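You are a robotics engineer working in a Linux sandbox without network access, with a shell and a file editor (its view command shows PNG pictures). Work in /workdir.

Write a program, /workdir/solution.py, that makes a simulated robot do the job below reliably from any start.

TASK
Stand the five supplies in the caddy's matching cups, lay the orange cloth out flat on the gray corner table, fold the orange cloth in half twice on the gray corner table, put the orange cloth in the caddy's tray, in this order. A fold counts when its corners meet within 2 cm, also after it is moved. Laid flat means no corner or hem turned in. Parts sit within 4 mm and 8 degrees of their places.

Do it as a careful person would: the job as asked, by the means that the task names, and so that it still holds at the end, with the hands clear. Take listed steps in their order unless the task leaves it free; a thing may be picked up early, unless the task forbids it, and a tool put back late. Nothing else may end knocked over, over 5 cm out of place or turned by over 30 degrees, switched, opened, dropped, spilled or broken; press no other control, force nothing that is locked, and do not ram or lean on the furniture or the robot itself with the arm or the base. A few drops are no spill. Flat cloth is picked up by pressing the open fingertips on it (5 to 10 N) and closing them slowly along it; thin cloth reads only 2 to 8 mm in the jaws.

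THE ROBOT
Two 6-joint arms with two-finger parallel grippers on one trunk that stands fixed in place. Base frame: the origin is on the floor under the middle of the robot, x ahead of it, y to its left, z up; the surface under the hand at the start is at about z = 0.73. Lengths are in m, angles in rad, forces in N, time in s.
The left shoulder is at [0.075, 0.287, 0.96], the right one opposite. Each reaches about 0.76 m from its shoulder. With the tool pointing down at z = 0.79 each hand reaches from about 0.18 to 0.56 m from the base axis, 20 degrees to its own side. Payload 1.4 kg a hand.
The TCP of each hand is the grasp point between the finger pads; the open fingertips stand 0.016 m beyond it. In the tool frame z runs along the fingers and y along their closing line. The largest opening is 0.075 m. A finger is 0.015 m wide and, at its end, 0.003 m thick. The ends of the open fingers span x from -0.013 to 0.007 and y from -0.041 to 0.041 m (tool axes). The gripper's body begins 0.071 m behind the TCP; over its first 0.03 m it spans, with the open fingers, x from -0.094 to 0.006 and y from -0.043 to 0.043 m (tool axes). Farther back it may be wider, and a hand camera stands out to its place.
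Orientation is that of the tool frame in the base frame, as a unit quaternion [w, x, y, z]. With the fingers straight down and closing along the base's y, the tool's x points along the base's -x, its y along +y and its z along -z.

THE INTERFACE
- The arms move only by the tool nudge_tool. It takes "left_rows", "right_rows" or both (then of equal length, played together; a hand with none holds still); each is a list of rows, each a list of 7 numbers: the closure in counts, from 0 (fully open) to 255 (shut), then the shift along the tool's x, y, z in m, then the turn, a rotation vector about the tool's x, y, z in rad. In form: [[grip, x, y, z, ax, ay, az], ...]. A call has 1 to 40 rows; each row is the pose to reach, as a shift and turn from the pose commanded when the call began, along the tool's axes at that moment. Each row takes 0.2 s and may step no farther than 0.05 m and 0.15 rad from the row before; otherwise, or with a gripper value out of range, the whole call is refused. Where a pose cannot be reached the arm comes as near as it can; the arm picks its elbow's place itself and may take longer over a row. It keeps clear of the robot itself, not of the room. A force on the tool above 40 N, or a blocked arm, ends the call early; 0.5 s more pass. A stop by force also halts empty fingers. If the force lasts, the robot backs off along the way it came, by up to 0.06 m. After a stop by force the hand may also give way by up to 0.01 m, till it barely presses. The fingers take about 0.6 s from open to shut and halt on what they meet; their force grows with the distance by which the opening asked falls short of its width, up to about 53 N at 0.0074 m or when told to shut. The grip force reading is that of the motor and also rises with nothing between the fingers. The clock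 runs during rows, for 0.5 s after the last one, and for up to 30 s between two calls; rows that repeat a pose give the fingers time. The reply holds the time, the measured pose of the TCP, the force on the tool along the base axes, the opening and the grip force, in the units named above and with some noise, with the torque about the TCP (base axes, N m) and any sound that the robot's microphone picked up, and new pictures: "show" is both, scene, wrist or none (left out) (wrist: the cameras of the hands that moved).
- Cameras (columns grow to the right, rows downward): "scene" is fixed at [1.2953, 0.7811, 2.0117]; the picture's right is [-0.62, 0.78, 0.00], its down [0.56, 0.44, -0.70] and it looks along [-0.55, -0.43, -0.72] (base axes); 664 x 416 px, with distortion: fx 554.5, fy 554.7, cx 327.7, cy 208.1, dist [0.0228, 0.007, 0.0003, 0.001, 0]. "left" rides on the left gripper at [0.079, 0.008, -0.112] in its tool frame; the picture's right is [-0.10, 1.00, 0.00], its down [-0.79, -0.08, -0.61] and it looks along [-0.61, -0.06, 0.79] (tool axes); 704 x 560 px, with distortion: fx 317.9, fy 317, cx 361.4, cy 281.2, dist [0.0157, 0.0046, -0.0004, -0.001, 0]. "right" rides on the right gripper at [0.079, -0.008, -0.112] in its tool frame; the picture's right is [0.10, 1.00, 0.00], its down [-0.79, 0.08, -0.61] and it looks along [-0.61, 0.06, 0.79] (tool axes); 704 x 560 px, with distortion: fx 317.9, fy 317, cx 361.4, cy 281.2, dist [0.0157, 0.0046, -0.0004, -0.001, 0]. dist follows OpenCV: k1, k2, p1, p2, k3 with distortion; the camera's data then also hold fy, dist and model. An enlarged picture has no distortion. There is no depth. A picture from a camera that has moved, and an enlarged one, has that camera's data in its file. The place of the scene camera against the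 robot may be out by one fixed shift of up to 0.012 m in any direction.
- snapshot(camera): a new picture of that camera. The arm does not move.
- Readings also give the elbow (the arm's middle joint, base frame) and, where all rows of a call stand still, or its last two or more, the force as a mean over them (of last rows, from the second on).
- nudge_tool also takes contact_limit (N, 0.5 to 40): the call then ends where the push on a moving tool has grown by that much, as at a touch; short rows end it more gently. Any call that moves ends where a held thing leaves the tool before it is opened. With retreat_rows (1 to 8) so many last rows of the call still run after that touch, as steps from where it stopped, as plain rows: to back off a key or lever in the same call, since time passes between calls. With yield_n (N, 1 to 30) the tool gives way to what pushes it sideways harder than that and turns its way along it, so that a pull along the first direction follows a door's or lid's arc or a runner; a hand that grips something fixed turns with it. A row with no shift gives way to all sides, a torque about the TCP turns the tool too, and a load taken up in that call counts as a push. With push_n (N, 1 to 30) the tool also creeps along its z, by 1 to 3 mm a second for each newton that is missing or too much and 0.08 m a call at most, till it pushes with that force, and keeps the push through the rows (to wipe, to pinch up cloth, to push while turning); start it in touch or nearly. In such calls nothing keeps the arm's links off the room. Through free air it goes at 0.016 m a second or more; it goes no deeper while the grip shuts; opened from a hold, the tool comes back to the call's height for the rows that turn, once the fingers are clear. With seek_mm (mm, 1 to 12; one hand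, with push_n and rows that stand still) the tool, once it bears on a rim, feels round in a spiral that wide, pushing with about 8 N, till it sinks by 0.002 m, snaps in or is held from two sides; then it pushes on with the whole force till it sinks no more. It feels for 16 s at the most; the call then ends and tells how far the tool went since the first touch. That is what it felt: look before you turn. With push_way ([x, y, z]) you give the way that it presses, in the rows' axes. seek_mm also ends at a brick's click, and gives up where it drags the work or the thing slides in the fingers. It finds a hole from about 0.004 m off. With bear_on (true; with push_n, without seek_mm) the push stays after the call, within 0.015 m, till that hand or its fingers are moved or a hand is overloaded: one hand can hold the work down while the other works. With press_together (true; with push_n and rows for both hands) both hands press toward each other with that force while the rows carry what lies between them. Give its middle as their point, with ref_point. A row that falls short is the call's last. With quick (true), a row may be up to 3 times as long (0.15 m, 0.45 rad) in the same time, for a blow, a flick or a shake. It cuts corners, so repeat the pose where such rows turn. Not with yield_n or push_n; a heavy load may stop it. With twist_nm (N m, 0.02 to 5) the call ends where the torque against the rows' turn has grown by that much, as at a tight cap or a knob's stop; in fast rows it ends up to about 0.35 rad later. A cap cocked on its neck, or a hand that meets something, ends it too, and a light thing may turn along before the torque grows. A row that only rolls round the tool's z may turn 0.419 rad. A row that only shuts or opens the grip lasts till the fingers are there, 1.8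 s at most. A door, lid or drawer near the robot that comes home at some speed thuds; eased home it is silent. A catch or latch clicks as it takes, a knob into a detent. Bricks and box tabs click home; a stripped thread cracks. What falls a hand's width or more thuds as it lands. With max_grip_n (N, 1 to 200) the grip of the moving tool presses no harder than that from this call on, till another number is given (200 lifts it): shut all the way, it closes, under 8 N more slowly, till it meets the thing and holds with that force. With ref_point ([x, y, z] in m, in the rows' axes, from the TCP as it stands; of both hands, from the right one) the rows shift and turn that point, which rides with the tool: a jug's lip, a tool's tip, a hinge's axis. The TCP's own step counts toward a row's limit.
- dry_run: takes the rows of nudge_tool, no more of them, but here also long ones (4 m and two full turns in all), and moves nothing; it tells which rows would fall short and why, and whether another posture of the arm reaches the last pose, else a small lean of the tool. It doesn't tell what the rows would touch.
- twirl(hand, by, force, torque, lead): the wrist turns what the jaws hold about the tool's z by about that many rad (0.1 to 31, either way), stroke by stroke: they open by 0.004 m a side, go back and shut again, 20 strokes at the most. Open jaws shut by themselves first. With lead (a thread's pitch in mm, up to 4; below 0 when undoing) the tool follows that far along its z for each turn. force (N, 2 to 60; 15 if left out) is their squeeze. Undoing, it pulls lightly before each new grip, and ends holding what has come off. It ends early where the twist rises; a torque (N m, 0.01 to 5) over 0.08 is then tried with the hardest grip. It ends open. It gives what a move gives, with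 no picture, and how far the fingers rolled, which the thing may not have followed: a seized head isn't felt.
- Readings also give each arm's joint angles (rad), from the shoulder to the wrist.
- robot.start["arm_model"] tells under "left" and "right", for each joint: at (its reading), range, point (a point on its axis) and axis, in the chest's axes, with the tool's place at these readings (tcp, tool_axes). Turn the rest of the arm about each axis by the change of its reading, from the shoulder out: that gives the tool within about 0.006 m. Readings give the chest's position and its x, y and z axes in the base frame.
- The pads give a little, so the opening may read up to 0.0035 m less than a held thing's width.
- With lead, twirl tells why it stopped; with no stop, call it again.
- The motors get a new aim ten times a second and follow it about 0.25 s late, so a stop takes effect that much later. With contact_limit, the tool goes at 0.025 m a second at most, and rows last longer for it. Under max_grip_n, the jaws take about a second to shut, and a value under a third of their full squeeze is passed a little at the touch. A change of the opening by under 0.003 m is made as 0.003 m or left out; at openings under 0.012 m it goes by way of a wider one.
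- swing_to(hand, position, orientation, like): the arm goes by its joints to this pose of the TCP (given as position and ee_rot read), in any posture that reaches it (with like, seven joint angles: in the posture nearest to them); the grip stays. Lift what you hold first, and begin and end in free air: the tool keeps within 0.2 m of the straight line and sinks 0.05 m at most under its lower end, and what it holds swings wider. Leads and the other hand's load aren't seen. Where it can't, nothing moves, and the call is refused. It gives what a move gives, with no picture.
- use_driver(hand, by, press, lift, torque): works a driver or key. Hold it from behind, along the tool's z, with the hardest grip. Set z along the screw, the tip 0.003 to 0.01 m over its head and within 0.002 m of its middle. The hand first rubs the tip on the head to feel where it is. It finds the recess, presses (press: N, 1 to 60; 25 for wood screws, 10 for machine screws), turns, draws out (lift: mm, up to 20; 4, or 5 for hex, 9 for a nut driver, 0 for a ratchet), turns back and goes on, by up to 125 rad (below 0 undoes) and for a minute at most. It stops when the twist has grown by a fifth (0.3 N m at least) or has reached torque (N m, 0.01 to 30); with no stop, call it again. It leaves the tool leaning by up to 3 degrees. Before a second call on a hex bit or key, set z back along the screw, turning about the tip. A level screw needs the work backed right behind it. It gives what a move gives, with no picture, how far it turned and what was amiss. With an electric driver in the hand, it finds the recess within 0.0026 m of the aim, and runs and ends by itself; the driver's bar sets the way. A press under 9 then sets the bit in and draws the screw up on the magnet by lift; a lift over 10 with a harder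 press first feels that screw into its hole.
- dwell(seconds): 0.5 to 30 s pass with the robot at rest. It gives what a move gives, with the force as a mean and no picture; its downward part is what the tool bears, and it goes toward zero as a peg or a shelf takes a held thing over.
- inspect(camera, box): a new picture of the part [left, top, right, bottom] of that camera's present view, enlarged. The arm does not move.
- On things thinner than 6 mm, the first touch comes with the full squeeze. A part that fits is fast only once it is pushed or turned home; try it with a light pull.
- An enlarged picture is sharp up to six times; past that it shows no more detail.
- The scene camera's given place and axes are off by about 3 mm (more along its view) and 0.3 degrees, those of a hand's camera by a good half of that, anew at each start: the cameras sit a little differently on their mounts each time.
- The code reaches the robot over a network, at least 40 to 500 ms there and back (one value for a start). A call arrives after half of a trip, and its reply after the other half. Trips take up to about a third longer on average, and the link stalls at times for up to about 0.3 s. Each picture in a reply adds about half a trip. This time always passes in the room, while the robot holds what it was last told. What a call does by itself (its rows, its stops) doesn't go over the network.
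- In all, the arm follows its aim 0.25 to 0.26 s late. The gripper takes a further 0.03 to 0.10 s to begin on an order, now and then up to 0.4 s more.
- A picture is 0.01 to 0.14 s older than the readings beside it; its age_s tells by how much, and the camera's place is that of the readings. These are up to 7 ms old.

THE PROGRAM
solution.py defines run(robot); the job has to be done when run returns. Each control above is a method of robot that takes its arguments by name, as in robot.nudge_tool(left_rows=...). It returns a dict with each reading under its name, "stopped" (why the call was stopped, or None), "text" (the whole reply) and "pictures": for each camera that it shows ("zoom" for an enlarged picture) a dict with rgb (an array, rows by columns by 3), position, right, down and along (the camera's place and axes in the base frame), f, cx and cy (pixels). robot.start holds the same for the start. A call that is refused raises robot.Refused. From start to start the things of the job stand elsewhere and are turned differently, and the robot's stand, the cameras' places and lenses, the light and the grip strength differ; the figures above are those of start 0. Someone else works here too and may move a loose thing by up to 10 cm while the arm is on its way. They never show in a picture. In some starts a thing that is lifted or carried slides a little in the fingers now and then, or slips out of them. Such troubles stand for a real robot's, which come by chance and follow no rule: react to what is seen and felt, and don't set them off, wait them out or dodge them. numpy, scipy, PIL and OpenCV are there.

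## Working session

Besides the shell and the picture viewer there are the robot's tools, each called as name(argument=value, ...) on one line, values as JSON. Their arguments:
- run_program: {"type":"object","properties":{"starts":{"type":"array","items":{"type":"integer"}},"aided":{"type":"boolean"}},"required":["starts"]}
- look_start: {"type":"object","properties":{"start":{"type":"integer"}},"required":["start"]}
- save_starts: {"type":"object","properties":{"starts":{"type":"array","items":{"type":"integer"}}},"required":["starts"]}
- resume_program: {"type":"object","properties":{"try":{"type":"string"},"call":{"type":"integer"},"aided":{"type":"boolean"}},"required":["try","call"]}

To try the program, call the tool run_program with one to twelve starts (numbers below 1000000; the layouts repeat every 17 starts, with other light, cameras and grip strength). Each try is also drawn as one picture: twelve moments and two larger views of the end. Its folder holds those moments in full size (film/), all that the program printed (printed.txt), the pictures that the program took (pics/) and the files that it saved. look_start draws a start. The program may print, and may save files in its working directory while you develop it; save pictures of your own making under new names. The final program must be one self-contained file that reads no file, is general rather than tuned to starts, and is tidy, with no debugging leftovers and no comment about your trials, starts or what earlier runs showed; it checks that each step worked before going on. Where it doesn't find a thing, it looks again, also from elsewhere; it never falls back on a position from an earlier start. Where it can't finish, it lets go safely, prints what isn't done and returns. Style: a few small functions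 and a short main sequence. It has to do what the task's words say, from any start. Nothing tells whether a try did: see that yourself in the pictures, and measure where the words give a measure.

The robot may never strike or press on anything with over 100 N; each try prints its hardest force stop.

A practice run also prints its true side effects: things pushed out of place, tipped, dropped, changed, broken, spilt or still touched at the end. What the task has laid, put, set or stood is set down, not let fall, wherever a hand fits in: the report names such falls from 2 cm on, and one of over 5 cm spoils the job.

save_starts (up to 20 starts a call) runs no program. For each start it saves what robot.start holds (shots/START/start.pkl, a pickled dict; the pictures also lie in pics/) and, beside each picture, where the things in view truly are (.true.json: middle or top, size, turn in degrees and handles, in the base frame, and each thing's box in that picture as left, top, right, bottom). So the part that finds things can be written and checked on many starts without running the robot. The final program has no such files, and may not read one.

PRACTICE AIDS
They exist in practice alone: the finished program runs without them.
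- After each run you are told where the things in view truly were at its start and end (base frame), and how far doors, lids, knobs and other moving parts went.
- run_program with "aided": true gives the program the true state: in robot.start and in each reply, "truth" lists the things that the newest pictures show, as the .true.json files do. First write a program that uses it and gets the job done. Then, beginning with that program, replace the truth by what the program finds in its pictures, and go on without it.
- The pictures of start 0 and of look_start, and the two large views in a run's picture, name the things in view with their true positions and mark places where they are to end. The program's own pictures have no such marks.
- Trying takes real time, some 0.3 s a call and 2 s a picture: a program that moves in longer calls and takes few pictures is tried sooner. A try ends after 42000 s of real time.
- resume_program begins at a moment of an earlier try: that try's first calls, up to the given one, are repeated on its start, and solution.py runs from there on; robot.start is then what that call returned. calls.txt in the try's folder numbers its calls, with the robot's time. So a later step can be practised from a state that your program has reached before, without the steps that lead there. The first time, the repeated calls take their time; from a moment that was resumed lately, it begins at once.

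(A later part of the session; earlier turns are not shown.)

```bash
cd /workdir; cat src/b_find.py src/c_plan.py
```

```text
# ---------------------------------------------------------------- finding the supplies

BEVEL = .001


class Supply:
    """A round body with a cap. Its place is six numbers: its middle, then its axis toward the cap."""

    def __init__(self, name, colour, length, radius, seam, cap_radius, grip):
        self.name, self.colour, self.radius, self.half = name, colour, radius, length / 2
        self.seam, self.grip = seam - self.half, grip - self.half
        self.sections = ([(-self.half, self.half, radius)] if cap_radius == radius else
                         [(-self.half, self.seam, radius), (self.seam, self.half, cap_radius)])
        self.place, self.done = None, False

    def resting(self, point, heading=None, z=TABLE + .003):
        """Its place when it stands at the point, or lies there with its cap toward `heading`."""
        return np.r_[level(point, z + self.half), UP] if heading is None else np.r_[level(point, z + self.radius), way(heading)]

    def in_cup(self, caddy):
        return self.resting(caddy[0] + caddy[1] @ [CUPS[self.colour][0], CUP_ROW, 0], z=TABLE + FLOOR)

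    def surface(self, place):
        """Points that cover its sides."""
        out = np.array([way(angle) for angle in np.arange(16) * np.pi / 8])
        points = [h * UP + radius * out for low, high, radius in self.sections for h in np.linspace(low, high, 2 + int((high - low) / .006))]
        return place[:3] + np.concatenate(points) @ body_axes(place).T

    def outline(self, places, eye):
        """For each place, the silhouette of each section as a loop of points."""
        middle, axis = places[:, None, :3], unit(places[:, None, 3:])
        along = ((eye - middle) * axis).sum(2, keepdims=True)
        near = eye - middle - along * axis
        arc, side, loops = np.linspace(-.9, .9, 9)[:, None], np.linspace(.07, .93, 7)[:, None], []
        for low, high, radius in self.sections:
            edge = np.arccos(np.minimum(radius / norm(near), 1))[..., None]
            end = lambda faces_eye: np.where(faces_eye, np.pi - (np.pi - edge) * arc, edge * arc)
            angle = np.concatenate([end(along < low), edge + 0 * side, end(along > high)[:, ::-1], 0 * side - edge], 1)
            low, high = (at + sign * BEVEL * np.minimum(1, abs(along - at) / norm(near)[..., None]) for at, sign in ((low, 1), (high, -1)))
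            height = low + (high - low) * np.r_[0 * arc, side, 0 * arc + 1, side[::-1]]
            loops.append(middle + height * axis + radius * (np.cos(angle) * unit(near) + np.sin(angle) * np.cross(axis, unit(near))))
        return np.stack(loops, 1)

    def match(self, view, places, blur):
        """How well the view's colours and edges bear out each place: up to 1, and 0 where nothing can be seen."""
        layers = view.layers(self.colour, blur)
        loops = view.project(self.outline(places, view.eye))
        along = np.roll(loops, -1, 2) - np.roll(loops, 1, 2)
        out = unit(along)[..., ::-1] * [-1, 1] * blur
        core = (loops + loops.mean(2, keepdims=True)) / 2
        inner, outer, core, free = (cv2.remap(image, np.float32(at).reshape(len(places), -1, 2), None, cv2.INTER_LINEAR) for image, at in
                                    ((layers, loops - out), (layers, loops + out), (layers, core), (view.free, loops)))
        step = norm(inner[..., :3] - outer[..., :3])
        value = .45 * step / (step + 25) + .5 * (inner[..., 3] - outer[..., 3]) + .3 * core[..., 3] - .25
        weight = norm(along).reshape(len(places), -1)
        return 2 * (value * weight * free).sum(1) / weight.sum(1)

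    def fit(self, views, place, cov, blurs):
        """The place near the given one that fits the views best, and its match in each."""
        prior = np.linalg.inv(cov)

        def score(places, step):
            off = places - place
            return sum(self.match(view, places, blurs[step]) for view in views) - .004 * (off @ prior * off).sum(1)

        found = cross_entropy(score, place, cov, [.0002] * 3 + [.003] * 3, len(blurs), 400)
        root, loops = np.linalg.cholesky(prior).T, lambda view, x: view.project(self.outline(x[None], view.eye))[0]
        for reach in 4, 3, 2:
            edges = [trace(view, at.reshape(-1, 2), unit(np.roll(at, -1, 1) - np.roll(at, 1, 1)).reshape(-1, 2), reach)
                     for view in views for at in [loops(view, found)]]

            def misses(x):
                off = [((loops(view, x).reshape(-1, 2) - at) * normals).sum(1)[ok] for view, (at, normals, ok) in zip(views, edges)]
                return np.r_[np.concatenate([np.sign(d) * np.sqrt(np.log1p((4 * d / reach) ** 2)) for d in off]), root @ (x - place)]

            found = least_squares(misses, found, x_scale=np.sqrt(np.diag(cov)), max_nfev=8).x
        found[3:] = unit(found[3:])
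        return found, np.array([self.match(view, found[None], 1.5)[0] for view in views])

    def seam_depth(self, view, place):
        """How dark a line shows where the cap's seam would be."""
        near = unit(np.cross(place[3:], np.cross(view.eye - place[:3], place[3:])))
        ring = self.radius * turn(np.linspace(-.7, .7, 9)[:, None] * place[3:]) @ near
        pixels = view.project(place[:3] + ring + (self.seam + np.arange(-.006, .006, .0005))[:, None, None] * place[3:])
        bright = (sample(np.float32(view.rgb.max(2)), pixels) * sample(view.free, pixels)).mean(1)
        return (np.minimum(bright[:-10], bright[10:]) - bright[5:-5]).max()

    def find(self, views, caddy):
        """Searches the views for it, standing or lying, and notes its place if it is there."""
        cell = .005
        grid = plane(TABLE + .018, cell)
        votes, count = 0, .7
        for view in views:
            pixels = view.project(grid)
            votes, count = votes + sample(view.colour(self.colour), pixels), count + sample(view.free, pixels)
        votes = np.float32(votes / count * (norm((grid - self.in_cup(caddy)[:3])[..., :2]) > self.radius + .015))
        peaks = cv2.GaussianBlur(votes, (0, 0), .7 * self.radius / cell) - cv2.GaussianBlur(votes, (0, 0), 3 * self.radius / cell)
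        results = []
        for _ in range(6 if self.colour == 'white' else 2):
            peak = grid.reshape(-1, 3)[peaks.argmax()]
            peaks[norm(grid - peak) < .04] = 0
            around = peak + plane(0, .006, (-.024, -.024), (.025, .025)).reshape(-1, 3)
            for headings in [None], np.arange(0, np.pi, .26):
                places = np.array([self.resting(point, heading) for point in around for heading in headings])
                scores = sum(self.match(view, places, 3) for view in views)
                results.append((scores.max(), places[scores.argmax()]))
        cov = np.diag([.005, .005, .004, .1, .1, .1]) ** 2
        fits = [self.fit(views, place, cov, (3, 3, 2, 2, 1.5, 1.5)) for _, place in sorted(results, key=lambda r: -r[0])[:2]]
        place, scores = max(fits, key=lambda fit: fit[1].sum())
        if (scores > .5).sum() >= 2:
            self.place = self.checked(views, place)[0]

    def checked(self, views, place):
        """Its place near the given one, with the cap's end told anew if it lies, and its match."""
        lean = .012 if place[5] > .995 else .05
        cov = np.diag([.006, .006, .003, lean, lean, lean]) ** 2
        axes = [UP] if place[5] > .995 else [place[3:]] if place[5] > .6 else [place[3:], -place[3:]]
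        fits = [self.fit(views, np.r_[place[:3], axis], cov, (4, 3, 3, 2, 2, 1.5)) for axis in axes]
        return max(fits, key=lambda fit: fit[1].sum() if len(self.sections) > 1 else sum(self.seam_depth(v, fit[0]) for v in views))


def body_axes(place):
    return frame_of(place[3:], way(heading_of(place[3:]) + np.pi / 2))


def new_supplies():
    return [Supply('oil bottle', 'blue', .070, .0105, .0515, .0065, .044),
            Supply('grease jar', 'yellow', .045, .021, .030, .021, .040),
            Supply('needle tube', 'red', .075, .008, .056, .008, .062),
            Supply('alcohol bottle', 'white', .095, .018, .077, .0113, .067),
            Supply('glue stick', 'purple', .085, .0125, .0665, .0125, .072)]


def soft_heap(views, caddy):
    """Points that fill what every view shows as teal cloth."""
    grid = np.concatenate([plane(z, .012).reshape(-1, 3) for z in np.arange(TABLE + .01, TABLE + .13, .015)])
    teal = sum(sample(cv2.morphologyEx(v.colour('teal'), cv2.MORPH_CLOSE, np.ones((15, 15))), v.project(grid)) for v in views)
    seen = sum(sample(v.free, v.project(grid)) for v in views)
    return grid[(seen > 1) & (teal > .8 * seen) & (norm((grid - caddy[0])[:, :2]) > .19)]


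def survey(rig, first=None):
    """Looks at one part of the table after another till every supply that is not in its cup has been seen."""
    arm, views = rig.right, []
    arm.opening = 0
    spots = [first] * (first is not None) + [(.44, -.5), (.29, -.53), rig.caddy[0], (.56, -.28), (.42, .08), (.3, -.7)]
    for spot in spots:
        point = level(spot, TABLE + .03)
        for swing in -.9, .9:
            heading = heading_of(point - arm.shoulder)
            if visit(rig, arm, (look_at(point, heading + swing * less, tilt, distance)
                                for less in (1, .6) for distance in (.4, .34) for tilt in (.2, .05, .35, .5, -.15))):
                views.append(rig.look(arm))
        for supply in rig.supplies:
            if not supply.done and len(views) > 1:
                supply.find(views[-6:], rig.caddy)
        if all(s.done or s.place is not None for s in rig.supplies):
            break
    if not len(rig.soft):
        rig.soft = soft_heap(views, rig.caddy)


# ---------------------------------------------------------------- planning the grips

def in_hand(pose, place):
    return np.r_[(place[:3] - pose[0]) @ pose[1], place[3:] @ pose[1]]


def in_room(pose, held):
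    return np.r_[pose[0] + pose[1] @ held[:3], pose[1] @ held[3:]]


def holding(place, held, spin):
    """The hand's pose when a supply that sits at `held` in the tool frame is at `place`, spun so far about its axis."""
    axes = body_axes(place) @ turn(spin * UP) @ frame_of(held[3:], [0, 1, 0]).T
    return place[:3] - axes @ held[:3], axes


def holdings(place, held):
    """The ways to hold it there: all round if it stands, else from above."""
    if place[5] > .9:
        return [holding(place, held, spin) for spin in np.arange(24) * np.pi / 12]
    return [min((holding(place, held, spin) for spin in (0, np.pi)), key=lambda pose: pose[1][2, 2])]


class Room:
    """What stands on the table, for a hand with the given opening to keep clear of."""

    def __init__(self, rig, opening, besides=None):
        (origin, axes), (x, y) = rig.caddy, PLATE
        corners = np.array([(-x, -y), (x, -y), (x, TRAY_END), (-x, TRAY_END), (-x, -y), (-x, CUP_ROW), (x, CUP_ROW)])
        walls = np.concatenate([np.linspace(corners[k], corners[k + 1], 30) for k in (0, 1, 2, 3, 5)])
        self.supplies = [s.surface(s.in_cup(rig.caddy) if s.done else s.place) for s in rig.supplies
                         if s is not besides and (s.done or s.place is not None)]
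        self.points = np.concatenate([rig.soft, origin + np.c_[walls, np.full(len(walls), RIM - .004)] @ axes.T, *self.supplies])
        self.give = .02 * (np.arange(len(self.points)) < len(rig.soft))
        parts = hand_parts(opening)
        self.faces = [np.unique(ConvexHull(part).equations.round(5), axis=0) for part in parts]
        self.corners = np.concatenate(parts[2:])

    def gap(self, pose, floor=TABLE + .008):
        """The least gap between the hand and anything on the table, or the given floor."""
        p, axes = pose
        near = norm(self.points - p) < .25
        local = np.c_[(self.points[near] - p) @ axes, np.ones(near.sum())].T
        gaps = [((faces @ local).max(0) + self.give[near]).min(initial=1) for faces in self.faces]
        return min(*gaps, p[2] + (self.corners @ axes[2]).min() - floor)


class Planner:
    """Chooses how the right hand takes one supply and where it sets it down, clear of everything else."""

    def __init__(self, rig, supply):
        self.rig, self.supply, self.opening = rig, supply, 2 * supply.radius + .016
        self.room, (origin, axes) = Room(rig, self.opening, supply), rig.caddy
        spots = origin + np.array([(0, -.035, 0), (-.04, -.045, 0), (.04, -.045, 0), (0, 0, 0), (0, -.07, 0)]) @ axes.T
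        self.spots = [spot for spot in spots if all(norm((other - spot)[:, :2]).min() > .06 for other in self.room.supplies)]

    def cost(self, pose):
        p, axes = pose
        reach = [norm((point - self.rig.right.shoulder)[:2]) for point in (p, p - .2 * axes[:, 2])]
        if reach[1] > max(.44, reach[0] + .02):  # the wrist would swing out over unseen ground
            return np.inf
        roll = 1 - axes[:2, 0] @ unit((self.rig.right.shoulder - p)[:2])
        return (max(0, .012 - self.room.gap(pose)) / .004) ** 2 + 6 * (1 + axes[2, 2]) + .3 * roll + 3 * apart((p, self.rig.right.pose[1]), pose)

    def cheapest(self, options, limit):
        """Of options that are tuples of poses, the cheapest one under the limit that the arm can reach."""
        arm = self.rig.right
        for cost, poses in sorted(((sum(map(self.cost, poses)), poses) for poses in options), key=lambda o: o[0]):
            if cost >= limit:
                break
            if all(arm.reaches(raised(pose, up)) for pose in poses for up in (.035, 0)):
                if all(self.rig.allows({arm: arm.route(pose, TRANSIT)}) for pose in poses):
                    return cost, poses[0]
        return np.inf, None

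    def grips(self, place, angle, along):
        """Poses that grip the supply `along` its axis from its middle, with the fingers at this angle to it."""
        axis = np.array([-np.sin(angle), 0, -np.cos(angle)])
        return [raised(pose, .005 * (place[5] <= .9)) for pose in holdings(place, np.r_[-along * axis, axis])]

    def releases(self, goal, held):
        supply, floor = self.supply, TABLE + FLOOR
        if goal == 'cup':
            return [(pose,) for pose in holdings(supply.in_cup(self.rig.caddy), held)]
        if goal == 'stand':
            return [(pose,) for spot in self.spots for pose in holdings(supply.resting(spot, z=floor), held)]
        places = [supply.resting(spot, heading, floor) for spot in self.spots for heading in np.arange(12) * np.pi / 6]
        return [(*holdings(place, held), *self.grips(place, -.8, supply.grip)) for place in places]

    def plan(self):
        """Cost, grip and goal: straight to the cup, else stood in the tray, else laid there the right way round."""
        supply, best = self.supply, (np.inf, None, None)
        if supply.place[5] > .9:
            upright = [(angle, supply.grip) for angle in (0, .15, .3, .45, -.2, .6, .75)]
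            stages = ('cup', upright, 0), ('stand', upright, 10)
        else:
            across = [(side * np.pi / 2 + tilt, along) for tilt in (0, .25, -.25, .5) for side in (1, -1) for along in (0, .015, -.015)]
            stages = ('stand', [(angle, supply.grip) for angle in (-.8, -.72, -.88)], 0), ('lay', across, 8)
        for goal, choices, detour in stages:
            for angle, along in choices:
                limit = min(best[0], 60) - detour
                taking, grip = self.cheapest(zip(self.grips(supply.place, angle, along)), limit)
                if grip:
                    leaving, release = self.cheapest(self.releases(goal, in_hand(grip, supply.place)), limit - taking)
                    if release:
                        best = taking + leaving + detour, grip, goal
        return best
```

```bash
cd /workdir; cat src/d_supplies.py src/h_main.py
```

```text
# ---------------------------------------------------------------- standing the supplies in their cups

def following(pose, old, new):
    """The pose moved along with a supply that goes from the old place to the new one."""
    swing = turn(np.cross(old[3:], new[3:]))
    return new[:3] + swing @ (pose[0] - old[:3]), swing @ pose[1]


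def holds(arm, supply):
    return abs(arm.width - 2 * supply.radius + .001) < .005


def take(rig, supply, grip, opening):
    """Checks the supply's place from close by and grips it. Returns where it sits in the hand, or None."""
    arm, old = rig.right, supply.place
    arm.opening, heading = opening, heading_of(-grip[1][:, 0])
    radial, tilt = heading_of(grip[0] - arm.shoulder), np.clip(np.arcsin(-grip[1][2, 0]), 0, .2)
    visit(rig, arm, (look_at(level(old, max(old[2], TABLE + .03)), h, tilt + more, .24, .3)
                     for h in (heading, radial) for more in (0, .15, .3, .45)))
    place, (match,) = supply.checked([rig.look(arm)], old)
    supply.place = place if match > (.6 if supply.colour == 'white' else .7) else None
    if supply.place is None or place[3:] @ old[3:] < .95:
        return None
    grip = following(grip, old, place)
    rig.move({arm: [arm.leaned((level(grip[0], TABLE + .13), grip[1])), raised(grip, .04)]})
    rig.settle({arm: raised(grip, .04)}, .004, 2)
    rig.move({arm: [grip]}, step=.012)
    rig.settle({arm: grip}, .003, 3)
    held = in_hand(arm.pose, place) * [1, 0, 1, 1, 0, 1]
    rig.set_fingers([arm], 0, max_grip_n=45)
    supply.place = None
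    return held if holds(arm, supply) else None


def watch(rig, point):
    """Sets the left hand where its camera sees the point aslant from the left."""
    rig.left.opening, heading = 0, heading_of(rig.caddy[1][:, 1])
    visit(rig, rig.left, (look_at(point, heading + swing, tilt, distance, .33)
                          for distance in (.42, .47, .37) for swing in (-.95, -1.2, -.7, -1.5) for tilt in (.55, .7, .4)))


def sighted(rig, supply, held):
    """The views of the watching and the carrying hand, with their poses refined by the caddy."""
    views = rig.look(rig.left), rig.look(rig.right)
    rig.cov[:3, :3] += np.diag([.002, .002, .01]) ** 2  # a touch shifts the caddy
    sight_caddy(rig, views, [supply.surface(in_room(rig.right.pose, held))])
    return views


def regard(rig, supply, held):
    """Looks at the supply in the hand with both cameras. Returns where it now sits and the correction of the hand's pose."""
    side, own = sighted(rig, supply, held)
    expected = in_room(own.pose, held)
    nearer = [points for s in rig.supplies if s.done for points in [s.surface(s.in_cup(rig.caddy))]
              if norm(points.mean(0) - side.eye) < norm(expected[:3] - side.eye)]
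    views, fits = [own.without([], hand=False), side.without(nearer + rig.right.shapes())], []
    for wide in .6, 2.5:
        spread = np.kron(np.eye(2), own.pose[1]) * [.003 * wide, .0015, .005 * wide, .06 * wide, .015, .06 * wide]
        place, matches = supply.fit(views, in_room(own.pose, held), spread @ spread.T, (6, 4, 4, 3, 2, 2))
        fits.append((matches.sum() - .05 * wide, in_hand(own.pose, place)))
    return max(fits, key=lambda fit: fit[0])[1], own.correction


class Landing:
    """The last centimetres of the held supply's way to its seat."""

    def __init__(self, rig, supply, held, correction, seat):
        self.rig, self.arm, self.supply, self.held, self.correction, self.seat = rig, rig.right, supply, held, correction, seat
        self.owed = 0.  # how far the hand has been sent down without going

    @property
    def foot(self):
        place = in_room(twisted(self.arm.pose, self.correction), self.held)
        return place[:3] - self.supply.half * place[3:]

    @property
    def off(self):
        """From where the foot belongs to where it is."""
        return self.foot - self.seat[:3] + self.supply.half * self.seat[3:]

    def steer(self, *shifts):
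        self.rig.play({self.arm: [self.arm.steering(self.foot, shift) for shift in shifts]})

    @property
    def borne(self):
        return self.owed > .02 or self.owed > .003 and self.arm.push > 2.5

    def aim(self, height):
        """Sinks to just over this height above the seat, closing in on the middle meanwhile."""
        for _ in range(6):
            gap = self.off[2] - height
            if norm(self.off[:2]) < .002 and gap < .007:
                return
            shift = level(-self.off, -np.clip(.6 * (gap - .003), 0, .008) if gap > .001 else .006)
            self.steer(shift / 2, shift)

    def sink(self, stroke):
        before = self.off[2]
        self.steer(-stroke / 2 * UP, -stroke * UP)
        self.owed = max(self.owed + stroke + 2 * (self.off[2] - before), 0)

    def enter(self):
        """Lowers it into its cup, sliding it about under a light push if it rests on the rim. Tells whether it went in."""
        self.aim(RIM - FLOOR)
        for spot in [np.zeros(3)] + [radius * way(angle) for radius in (.0035, .007) for angle in np.arange(7) * np.pi / 3.5]:
            for _ in range(12 if not spot.any() else 3):
                miss, before = (spot - self.off)[:2], self.off[2]
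                if before < .01:
                    return True
                if norm(miss) > .0012 and before > .0135:
                    self.steer(miss * (1 + .7 * self.borne))
                    self.owed = max(self.owed + 2 * min(self.off[2] - before + .001, 0), 0)
                elif self.borne:
                    break
                if not self.borne:
                    self.sink(.005)
        return self.off[2] < .01

    def rest(self):
        """Goes down till it is there or something bears it, and takes the push off."""
        for _ in range(12):
            if self.off[2] > -.007 and not self.borne:
                self.sink(np.clip(self.off[2], .003, .007))
        self.steer(np.clip(self.arm.push / 450, .002, .01) * UP)


def insert(rig, supply, held, correction, release):
    """Stands the supply in its cup, looking anew if it stays on the rim. Returns where it then sits in the hand."""
    arm, depth = rig.right, RIM - FLOOR
    for _ in range(3):
        if (release[1] @ held[3:])[2] < .93 or not holds(arm, supply):
            break
        upright = twisted(following(release, in_room(release, held), supply.in_cup(rig.caddy)), -correction)
        rig.move({arm: [raised(upright, depth + .026), raised(upright, depth + .016)]}, step=.02)
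        landing = Landing(rig, supply, held, sighted(rig, supply, held)[1].correction, supply.in_cup(rig.caddy))
        if norm(landing.off[:2]) < .015 and holds(arm, supply):
            supply.done = landing.enter()
            if supply.done:
                landing.rest()
                break
        rig.move({arm: [raised(arm.pose, .02 + landing.owed), arm.leaned(raised(upright, .07 + landing.owed))]}, step=.015)
        held, correction = regard(rig, supply, held)
    return held


def set_down(rig, supply, held, correction, release, seat):
    """Lowers the supply to a seat on a flat surface."""
    arm, release = rig.right, twisted(following(release, in_room(release, held), seat), -correction)
    rig.move({arm: [raised(release, .03), raised(release, .018)]}, step=.02)
    rig.settle({arm: raised(release, .012)}, .004, 2)
    Landing(rig, supply, held, correction, seat).rest()
    supply.place = seat if holds(arm, supply) else None


def put(rig, supply, held, goal, grip):
    """Carries the supply to its cup or the tray; the tray also takes what will not go in its cup, else it goes back."""
    arm, goals, home = rig.right, ['cup', 'cup', 'stand', 'stand', 'lay'], in_room(grip, held)
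    for goal in goals[goals.index(goal):]:
        planner = Planner(rig, supply)
        release = holds(arm, supply) and planner.cheapest(planner.releases(goal, held), 99)[1]
        if not release:
            continue
        rig.move({arm: arm.route(arm.leaned(raised(release, .06)), TRANSIT)})
        seat, correction, caddy = in_room(release, held), np.zeros(6), rig.caddy
        if goal == 'lay':
            sight_caddy(rig, [rig.look(arm)], [supply.surface(in_room(arm.pose, held))])
        elif holds(arm, supply):
            watch(rig, seat[:3] + .01 * UP)
            held, correction = regard(rig, supply, held)
        as_planned = goal == 'lay' or apart(caddy, rig.caddy) < .015 and (release[1] @ held[3:])[2] > .97
        if as_planned and holds(arm, supply):
            if goal != 'cup':
                return set_down(rig, supply, held, correction, release, np.r_[seat[:3] + rig.caddy[0] - caddy[0], seat[3:]])
            held = insert(rig, supply, held, correction, release)
            if supply.done:
                return
        park(rig, rig.left)
    if holds(arm, supply):
        rig.move({arm: arm.route(arm.leaned(raised(grip, .06)), TRANSIT)})
        set_down(rig, supply, held, np.zeros(6), grip, home)


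def let_go(rig, opening):
    """Opens the right hand gently, draws it straight up and takes the left one out of its way."""
    arm = rig.right
    arm.opening = min(arm.width, opening)
    rig.set_fingers([arm], opening, 3)
    rig.move({arm: [arm.leaned(raised(arm.pose, .05))]}, step=.015)
    if rig.left.pose[0][1] < .35:
        park(rig, rig.left)


def view_caddy(rig):
    """Views of the caddy from two sides by the right hand, by which its place is refined."""
    arm, (origin, axes), views = rig.right, rig.caddy, []
    arm.opening, point = 0, origin + .03 * axes[:, 1]
    for swings in (.4, .2, 0), (-.4, -.6, -.2):
        if visit(rig, arm, (look_at(point, heading_of(axes[:, 1]) + swing, tilt, .35) for swing in swings for tilt in (.3, .5, .1))):
            views.append(rig.look(arm))
    if not views or not sight_caddy(rig, views):
        calibrate(rig, arm)
    return views


def check_cups(rig):
    """Notes which supplies truly stand in their cups; of a white one in the shade only the cap stands out."""
    views = view_caddy(rig)
    for supply in rig.supplies:
        seat = supply.in_cup(rig.caddy)
        place, matches = supply.checked(views, seat)
        cap = max(sample(view.colour('white'), view.project(place[None, :3] + supply.half * UP))[0] for view in views)
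        supply.done = norm(place[:3] - seat[:3]) < .008 and (matches.max() > .4 or supply.colour == 'white' and cap > .3)


def stand_supplies(rig):
    """Brings every supply to its cup, the standing and easy ones first."""
    last_seen = None
    for _ in range(22):
        if all(s.done for s in rig.supplies):
            check_cups(rig)
        if any(not s.done and s.place is None for s in rig.supplies):
            survey(rig, last_seen)
        plans = []
        for supply in sorted((s for s in rig.supplies if not s.done and s.place is not None), key=lambda s: s.place[5] < .9):
            planner = Planner(rig, supply)
            plans.append((*planner.plan(), supply, planner.opening))
            if plans[-1][0] < 5:
                break
        cost, grip, goal, supply, opening = min(plans, key=lambda plan: plan[0], default=[None] * 5)
        if not grip:
            break
        last_seen = supply.place[:3]
        held = take(rig, supply, grip, opening)
        if held is not None:
            put(rig, supply, held, goal, rig.right.pose)
        let_go(rig, opening)
    park(rig, rig.right)


# ---------------------------------------------------------------- the job

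def find_caddy(rig):
    rig.set_fingers(rig.arms, 0)
    park(rig, *rig.arms)
    for arm in rig.arms:
        calibrate(rig, arm)
        park(rig, arm)


def run(robot):
    rig = Rig(robot)
    steps = [find_caddy, stand_supplies, lay_flat, fold_once, fold_again, put_in_tray]
    try:
        while steps:
            steps[0](rig)
            steps.pop(0)
        park(rig, *rig.arms)
    except (Failed, robot.Refused) as trouble:
        print('Stopped:', trouble)
        with contextlib.suppress(robot.Refused):
            set_free(rig)
    undone = [f'stand the {s.name} in its cup' for s in rig.supplies if not s.done] + [step.__name__.replace('_', ' ') for step in steps]
    print('Not done: ' + ', '.join(undone) if undone else 'Done.')
```

```bash
cd /workdir; cat src/e_see.py src/f_touch.py
```

```text
# ---------------------------------------------------------------- seeing the cloth

SIDE, CLOTH_CELL = .302, .002


def orange_at(view, points):
    """Whether the view shows cloth at the points; it looks paler the more aslant it is seen."""
    return sample(view.colour('orange'), view.project(points)) > .1 + .45 * unit(view.eye - points)[..., 2]


class Outline:
    """The cloth as the views show it from above. Its corners go round from the near right one to the near left one."""

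    def __init__(self, views, z=TABLE + .002):
        grid = plane(z, CLOTH_CELL, (.1, -.5), (.9, .8))
        seen = sum(sample(view.free, view.project(grid)) for view in views)
        orange = sum(orange_at(view, grid) * 1. for view in views) > .49 * np.maximum(seen, 1)
        labels = cv2.connectedComponents(cv2.erode(np.uint8(orange), np.ones((5, 5))))[1]
        steepness = np.max([unit(view.eye - grid)[..., 2] for view in views], 0)  # far-off wood looks orange too
        sizes = np.bincount(labels.ravel(), steepness.ravel() ** 3, 2)[1:] * CLOTH_CELL ** 2
        mask = orange & (cv2.dilate(np.uint8(labels == 1 + sizes.argmax()), np.ones((9, 9))) > 0)
        self.points, self.area, self.found = grid[mask], mask.sum() * CLOTH_CELL ** 2, sizes.max() > .002
        self.whole = self.found and (seen[cv2.dilate(np.uint8(mask), np.ones((5, 5))) > 0] > 0).all()
        if self.found:
            middle, _, angle = cv2.minAreaRect(np.float32(self.points[:, :2]))
            self.middle, self.yaw = level(middle, z), np.radians((angle + 45) % 90 - 45)
            self.corners = np.array([self.points[np.argmax(self.points @ way(self.yaw + k * np.pi / 4))] for k in (-3, -1, 1, 3)])
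            self.ahead = unit(np.array([-1, 1, 1, -1]) @ self.corners)
            self.size = np.ptp(self.points @ turn(self.yaw * UP), axis=0)[:2]
            depth = cv2.distanceTransform(np.uint8(mask), cv2.DIST_L2, 5) * CLOTH_CELL
            self.inner = grid[depth > min(.042, .7 * depth.max())]

    def folded(self, times):
        """Whether it has the shape of the flat cloth folded in half so many times."""
        size = SIDE / np.array([1 + (times > 0), 1 + (times > 1)])
        return (abs(np.sort(self.size) - size - .005) < .03).all() and self.area > .88 * size.prod()


def see_cloth(rig, point):
    """Looks down at the cloth with the left hand, from more places if need be, till all its outline has been seen."""
    arm, views = rig.left, []
    arm.opening = 0
    for swing, shift in (-.9, 0), (.3, 0), (-.6, -.15), (0, .1), (-1.2, 0), (0, -.3):
        aim = level(point, TABLE) + [0, shift, 0]
        heading = heading_of(aim - arm.shoulder)
        if visit(rig, arm, (look_at(aim, heading + swing * less, tilt, distance, .42)
                            for distance in (.45, .4) for less in (1, .6) for tilt in (.1, .3, -.1, .5, .7))):
            views.append(rig.look(arm))
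            cloth = Outline(views)
            if cloth.whole:
                rig.cloth = cloth
                return cloth
            if cloth.found:
                point = cloth.points.mean(0) - [0, shift, 0]
    raise Failed('the cloth was not found')


def corner_in(view, near, outward):
    """The cloth's corner that points `outward` near the given point, as this view shows it; or None."""
    grid = level(near, 0) + plane(TABLE + .003, .001, (-.05, -.05), (.05, .05))
    points = grid[cv2.morphologyEx(np.uint8(orange_at(view, grid)), cv2.MORPH_OPEN, np.ones((3, 3))) > 0]
    if len(points) < 100:
        return None
    corner = points[np.argsort(points @ outward)[-4:]].mean(0)
    clear = sample(view.free, view.project(corner + .002 * unit(outward))[None])[0] and abs(corner - near)[:2].max() < .047
    return corner if clear else None


def hem_ends(view, ends, out):
    """The ends of the hem that faces `out`, found near the given ones; or None."""
    along = unit(ends[1] - ends[0])
    ends = [corner_in(view, end, out + sign * along) for end, sign in zip(ends, (-1, 1))]
    return None if any(end is None for end in ends) else np.array(ends)


def hem_middle(view, ends, out):
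    """The middle of that hem, which may be bowed."""
    ends = hem_ends(view, ends, out)
    if ends is None:
        raise Failed('the cloth has moved')
    along = unit(ends[1] - ends[0])
    out, offsets = unit(out - (out @ along) * along), np.r_[-.045:-.024:.005, .025:.046:.005]
    lines = ends.mean(0) + offsets[:, None, None] * along + np.arange(-.03, .03, .001)[:, None] * out
    return ends.mean(0) + (.001 * np.median(orange_at(view, lines).sum(1)) - .03) * out


def gap_before(view, tip, ahead, side):
    """How far a folded edge lies ahead of a fingertip on the table, seen on this side of it."""
    lines = tip + side * np.arange(.005, .03, .005)[:, None, None] * np.cross(ahead, UP) + np.arange(0, .06, .001)[:, None] * ahead
    cloth = np.median(sample(view.colour('any'), view.project(lines)), 0) > .4
    if cloth[0] or not cloth.any():
        raise Failed('the cloth has moved')
    return .001 * cloth.argmax()


# ---------------------------------------------------------------- sliding, pinching and clamping the cloth

HELD, PRESSING = .001, .03  # the least opening with cloth in the jaws, and the opening for pressing on it


def fingertip(pose):
    return pose[0] + pose[1] @ [np.clip(-.05 * pose[1][2, 0] - .004, -.013, .005), 0, FINGERTIP]


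def tip_at(point, axes, height=0.):
    """The pose that has the fingertips so far above this point of the table."""
    return level(point, TABLE + height) - fingertip((0, axes)), axes


def workable(room, arm, pose, margin):
    """Whether the arm reaches the pose, clear of the things on the table and of the robot's own platform."""
    x, _, z = (pose[0] + np.array([CAMERA, [0, 0, -.15]]) @ pose[1].T).T
    return ((x > .202) | (z > .9)).all() and room.gap(pose, TABLE - .007) > .01 and arm.reaches(pose, margin)


def stance(room, arm, point, heading, tilt, height=0., twists=(.45,)):
    """The workable pose with the fingertips over the point, with as little more twist and tilt as may be."""
    options = sorted(itertools.product(np.arange(-8, 9) * .15, np.arange(0, .86 + 1.5 * height - tilt, .07)),
                     key=lambda option: abs(option[0]) + .8 * option[1])
    for twist in twists:
        for swing, more in options:
            pose = tip_at(point, hand_axes(heading + swing, tilt + more), height)
            if abs(swing) < twist + .01 and workable(room, arm, pose, .1):
                return pose
    raise Failed('the cloth is out of reach')


def press_on(rig, arm, pose, force):
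    """Presses the open fingertips on the cloth at this pose. Returns the options that keep up the push in a move."""
    arm.opening = PRESSING
    rig.move({arm: arm.route(raised(pose, .025), TABLE + .13)}, step=.04)
    rig.settle({arm: raised(pose, .01)}, .004, 2)
    rig.move({arm: [pose]}, step=.004)
    pressing = dict(push_n=force, push_way=(-UP @ arm.pose[1]).tolist())
    rig.play({arm: [arm.reading] * 4}, **pressing)
    return pressing


def slide_path(rig, cloth, middle, yaw):
    """The left hand's poses that drag the cloth to this place, from a spot where friction also turns it aright."""
    arm, room, shift, spin = rig.left, Room(rig, PRESSING), level(middle - cloth.middle, 0), yaw - cloth.yaw
    pull, offsets = turn(-spin / 2 * UP) @ unit(shift), cloth.inner - cloth.middle
    aside = np.clip(norm(cloth.points - cloth.middle).mean() ** 2 * spin / norm(shift), -.1, .1)
    for less, lead in (1, .07), (1, 0), (.6, 0), (.3, -.05), (0, .1):
        offset = offsets[np.argmin(abs(offsets @ np.cross(pull, UP) - less * aside) + .3 * abs(offsets @ pull - lead))]
        heading, path = heading_of(cloth.middle + offset + shift / 2 - arm.shoulder) - spin / 2, []
        with contextlib.suppress(Failed):
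            for share in np.linspace(0, 1 + .008 / norm(shift), 5):
                chord = share * np.sinc(share * spin / 2 / np.pi) / np.sinc(spin / 2 / np.pi) * turn((share - 1) * spin / 2 * UP) @ shift
                path.append(stance(room, arm, cloth.middle + chord + turn(share * spin * UP) @ offset, heading + share * spin, 0))
            return path
    raise Failed('the cloth is out of reach')


def slide(rig, middle, yaw):
    """Drags the cloth to this place under the left hand's fingertips, and looks where it has come to lie."""
    arm, path = rig.left, slide_path(rig, rig.cloth, middle, yaw)
    pressing = press_on(rig, arm, path[0], 5)
    rig.move({arm: [raised(pose, fingertip(arm.pose)[2] - TABLE) for pose in path[1:]]}, step=.012, **pressing)
    rig.move({arm: [raised(arm.pose, .03), arm.leaned(raised(arm.pose, .1))]}, step=.02)
    see_cloth(rig, middle)


def swivel(rig, pivot, yaw):
    """Turns the cloth about a point so far from its middle by pulling at the other side, which keeps the layers together."""
    cloth = rig.cloth
    slide(rig, cloth.middle + pivot - turn((yaw - cloth.yaw) * UP) @ pivot, yaw)


def bring(rig, middle, yaw, within):
    """Slides the cloth till it lies within so much of this place, along x and y."""
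    for _ in range(3):
        off, askew = abs(rig.cloth.middle - middle)[:2], abs(rig.cloth.yaw - yaw)
        if (off > within).any() or askew > .22 and norm(off) > .01:
            slide(rig, middle, yaw)


def pinch(rig, arm, spot, axes, opening, force):
    """Presses the open fingertips on the spot and closes them slowly along the cloth."""
    arm.opening = opening
    rig.move({arm: [tip_at(spot, axes, height) for height in (.035, .018)]}, step=.02)
    rig.settle({arm: tip_at(spot, axes, .014)}, .0025)
    rig.settle({arm: tip_at(spot, axes, .008)}, .002, 2)
    rig.move({arm: [tip_at(spot, axes)]}, step=.004)
    for _ in range(3):
        rig.press([arm], force)
        if not rig.set_fingers([arm], 0, max_grip_n=25)['stopped']:
            rig.press([arm], -force)
            break
        arm.opening = max(arm.width - .004, 0)
    squeeze(rig, arm)


def squeeze(rig, arm):
    rig.set_fingers([arm], 0, 2, max_grip_n=200)
    if arm.width < HELD:
        raise Failed('the fingers missed the cloth')


class Jaw:
    """A hand used like tongs, with the finger on this side of the tool's y axis (1 or -1) underneath the cloth."""
    SLOPE = .45

    def __init__(self, rig, arm, side, firmness=.3):
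        self.rig, self.arm, self.side = rig, arm, side
        self.options = sorted(itertools.product(np.arange(-13, 14) * .07, (0, .15, .3, -.2), (0, -.1, .1, -.2, .2, -.3, .3)),
                              key=lambda o: abs(o[0]) + firmness * (abs(o[1]) + abs(o[2])))

    def finger(self, opening):
        return np.array([.005, self.side * (max(opening, .003) / 2 + .003), FINGERTIP])

    @property
    def tip(self):
        return self.arm.pose[0] + self.arm.pose[1] @ self.finger(self.arm.width)

    def at(self, point, height, axes):
        """The pose with the lower fingertip so far above the point."""
        return level(point, TABLE + height) - axes @ self.finger(self.arm.opening), axes

    def axes(self, heading, slope, swing=0., roll=0.):
        """The jaws' plane falls by `slope` toward `heading`; the fingers are swung within it and rolled about themselves."""
        plane_axes = turn(heading * UP) @ turn([0, slope, 0]) @ turn(self.side * swing * UP)
        return plane_axes @ [[0, 0, 1], [-self.side, 0, 0], [0, -self.side, 0]] @ turn(roll * UP)

    def pose(self, point, height, heading, slope, swing=0., roll=0.):
        """The workable pose there that is nearest to the one asked for."""
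        room = Room(self.rig, self.arm.opening + .005)
        for steeper, less, aside in self.options:
            pose = self.at(point, height, self.axes(heading + aside, slope + steeper, swing * (1 - less), roll))
            if min(slope, .5) <= slope + steeper <= max(slope, 1.65) and workable(room, self.arm, pose, .05):
                return pose
        raise Failed('the cloth is out of reach')

    def move(self, poses, step):
        self.rig.move({self.arm: poses}, step=step)

    def track(self, opening, rows, rise=0.):
        """The readings that keep the lower fingertip in place, or let it rise, while the fingers go to the opening."""
        tip, axes = self.tip, self.arm.pose[1]
        steps = np.linspace((self.arm.width, 0), (opening, rise), rows + 1)[1:]
        return self.arm.readings_for([(tip + up * UP - axes @ self.finger(width), axes) for width, up in steps])

    def open(self, opening, rows, rise=0.):
        self.rig.play({self.arm: self.track(opening, rows, rise)}, opening)

    def shut(self, rise):
        self.rig.play({self.arm: self.track(.016, 5, rise)}, .016)
        self.rig.set_fingers([self.arm], 0, max_grip_n=25)
        squeeze(self.rig, self.arm)


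def scoop(jaw, nose, heading, depth, spot):
    """Clamps a folded edge: the lower fingertip waits on the table before the edge's `nose`, and the left hand,
    pressing on `spot`, slides the cloth `depth` far up the finger, which points toward `heading`."""
    rig, right, left, ahead = jaw.rig, jaw.arm, jaw.rig.left, way(heading)
    right.opening = .05
    waiting = jaw.pose(nose - .015 * ahead, 0, min(heading, 1.4) if jaw.side > 0 else heading, jaw.SLOPE)
    pushing = stance(Room(rig, .05), left, spot, heading + np.pi, .5, .002, (.3, .75))
    jaw.move(right.route(raised(waiting, .05), TABLE + .17), .045)
    rig.settle({right: raised(waiting, .014)}, .003, 3)
    jaw.move([waiting], .004)
    rig.press([right], 2)
    pressing = press_on(rig, left, pushing, 4)
    goal = fingertip(left.pose) @ ahead - gap_before(rig.look(right), jaw.tip, ahead, jaw.side) - depth
    for _ in range(3):
        short = fingertip(left.pose) @ ahead - goal
        if short > .003:
            rig.move({left: [(left.pose[0] - (short + .005) * ahead, left.pose[1])]}, step=.005, **pressing)
    rig.press([right], -2)
    jaw.shut(.006)
    rig.move({left: [raised(left.pose, .02), (left.pose[0] + .03 * ahead + .05 * UP, left.pose[1])]}, step=.02)


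def set_free(rig):
    """Lowers whatever the hands hold till it rests, lets go and takes them away."""
    holding_arms = [arm for arm in rig.arms if arm.opening == 0 and arm.width > HELD]
    if holding_arms:
        rig.move({arm: [arm.leaned(tip_at(fingertip(arm.pose), arm.pose[1], .02))] for arm in holding_arms}, step=.01, contact_limit=12)
    for arm in holding_arms:
        rig.set_fingers([arm], min(arm.width + .025, FULL_OPENING), 3)
    rig.move({arm: [arm.leaned((arm.pose[0] - .04 * arm.pose[1][:, 2], arm.pose[1]))] for arm in rig.arms}, step=.01)
    park(rig, *rig.arms)
```

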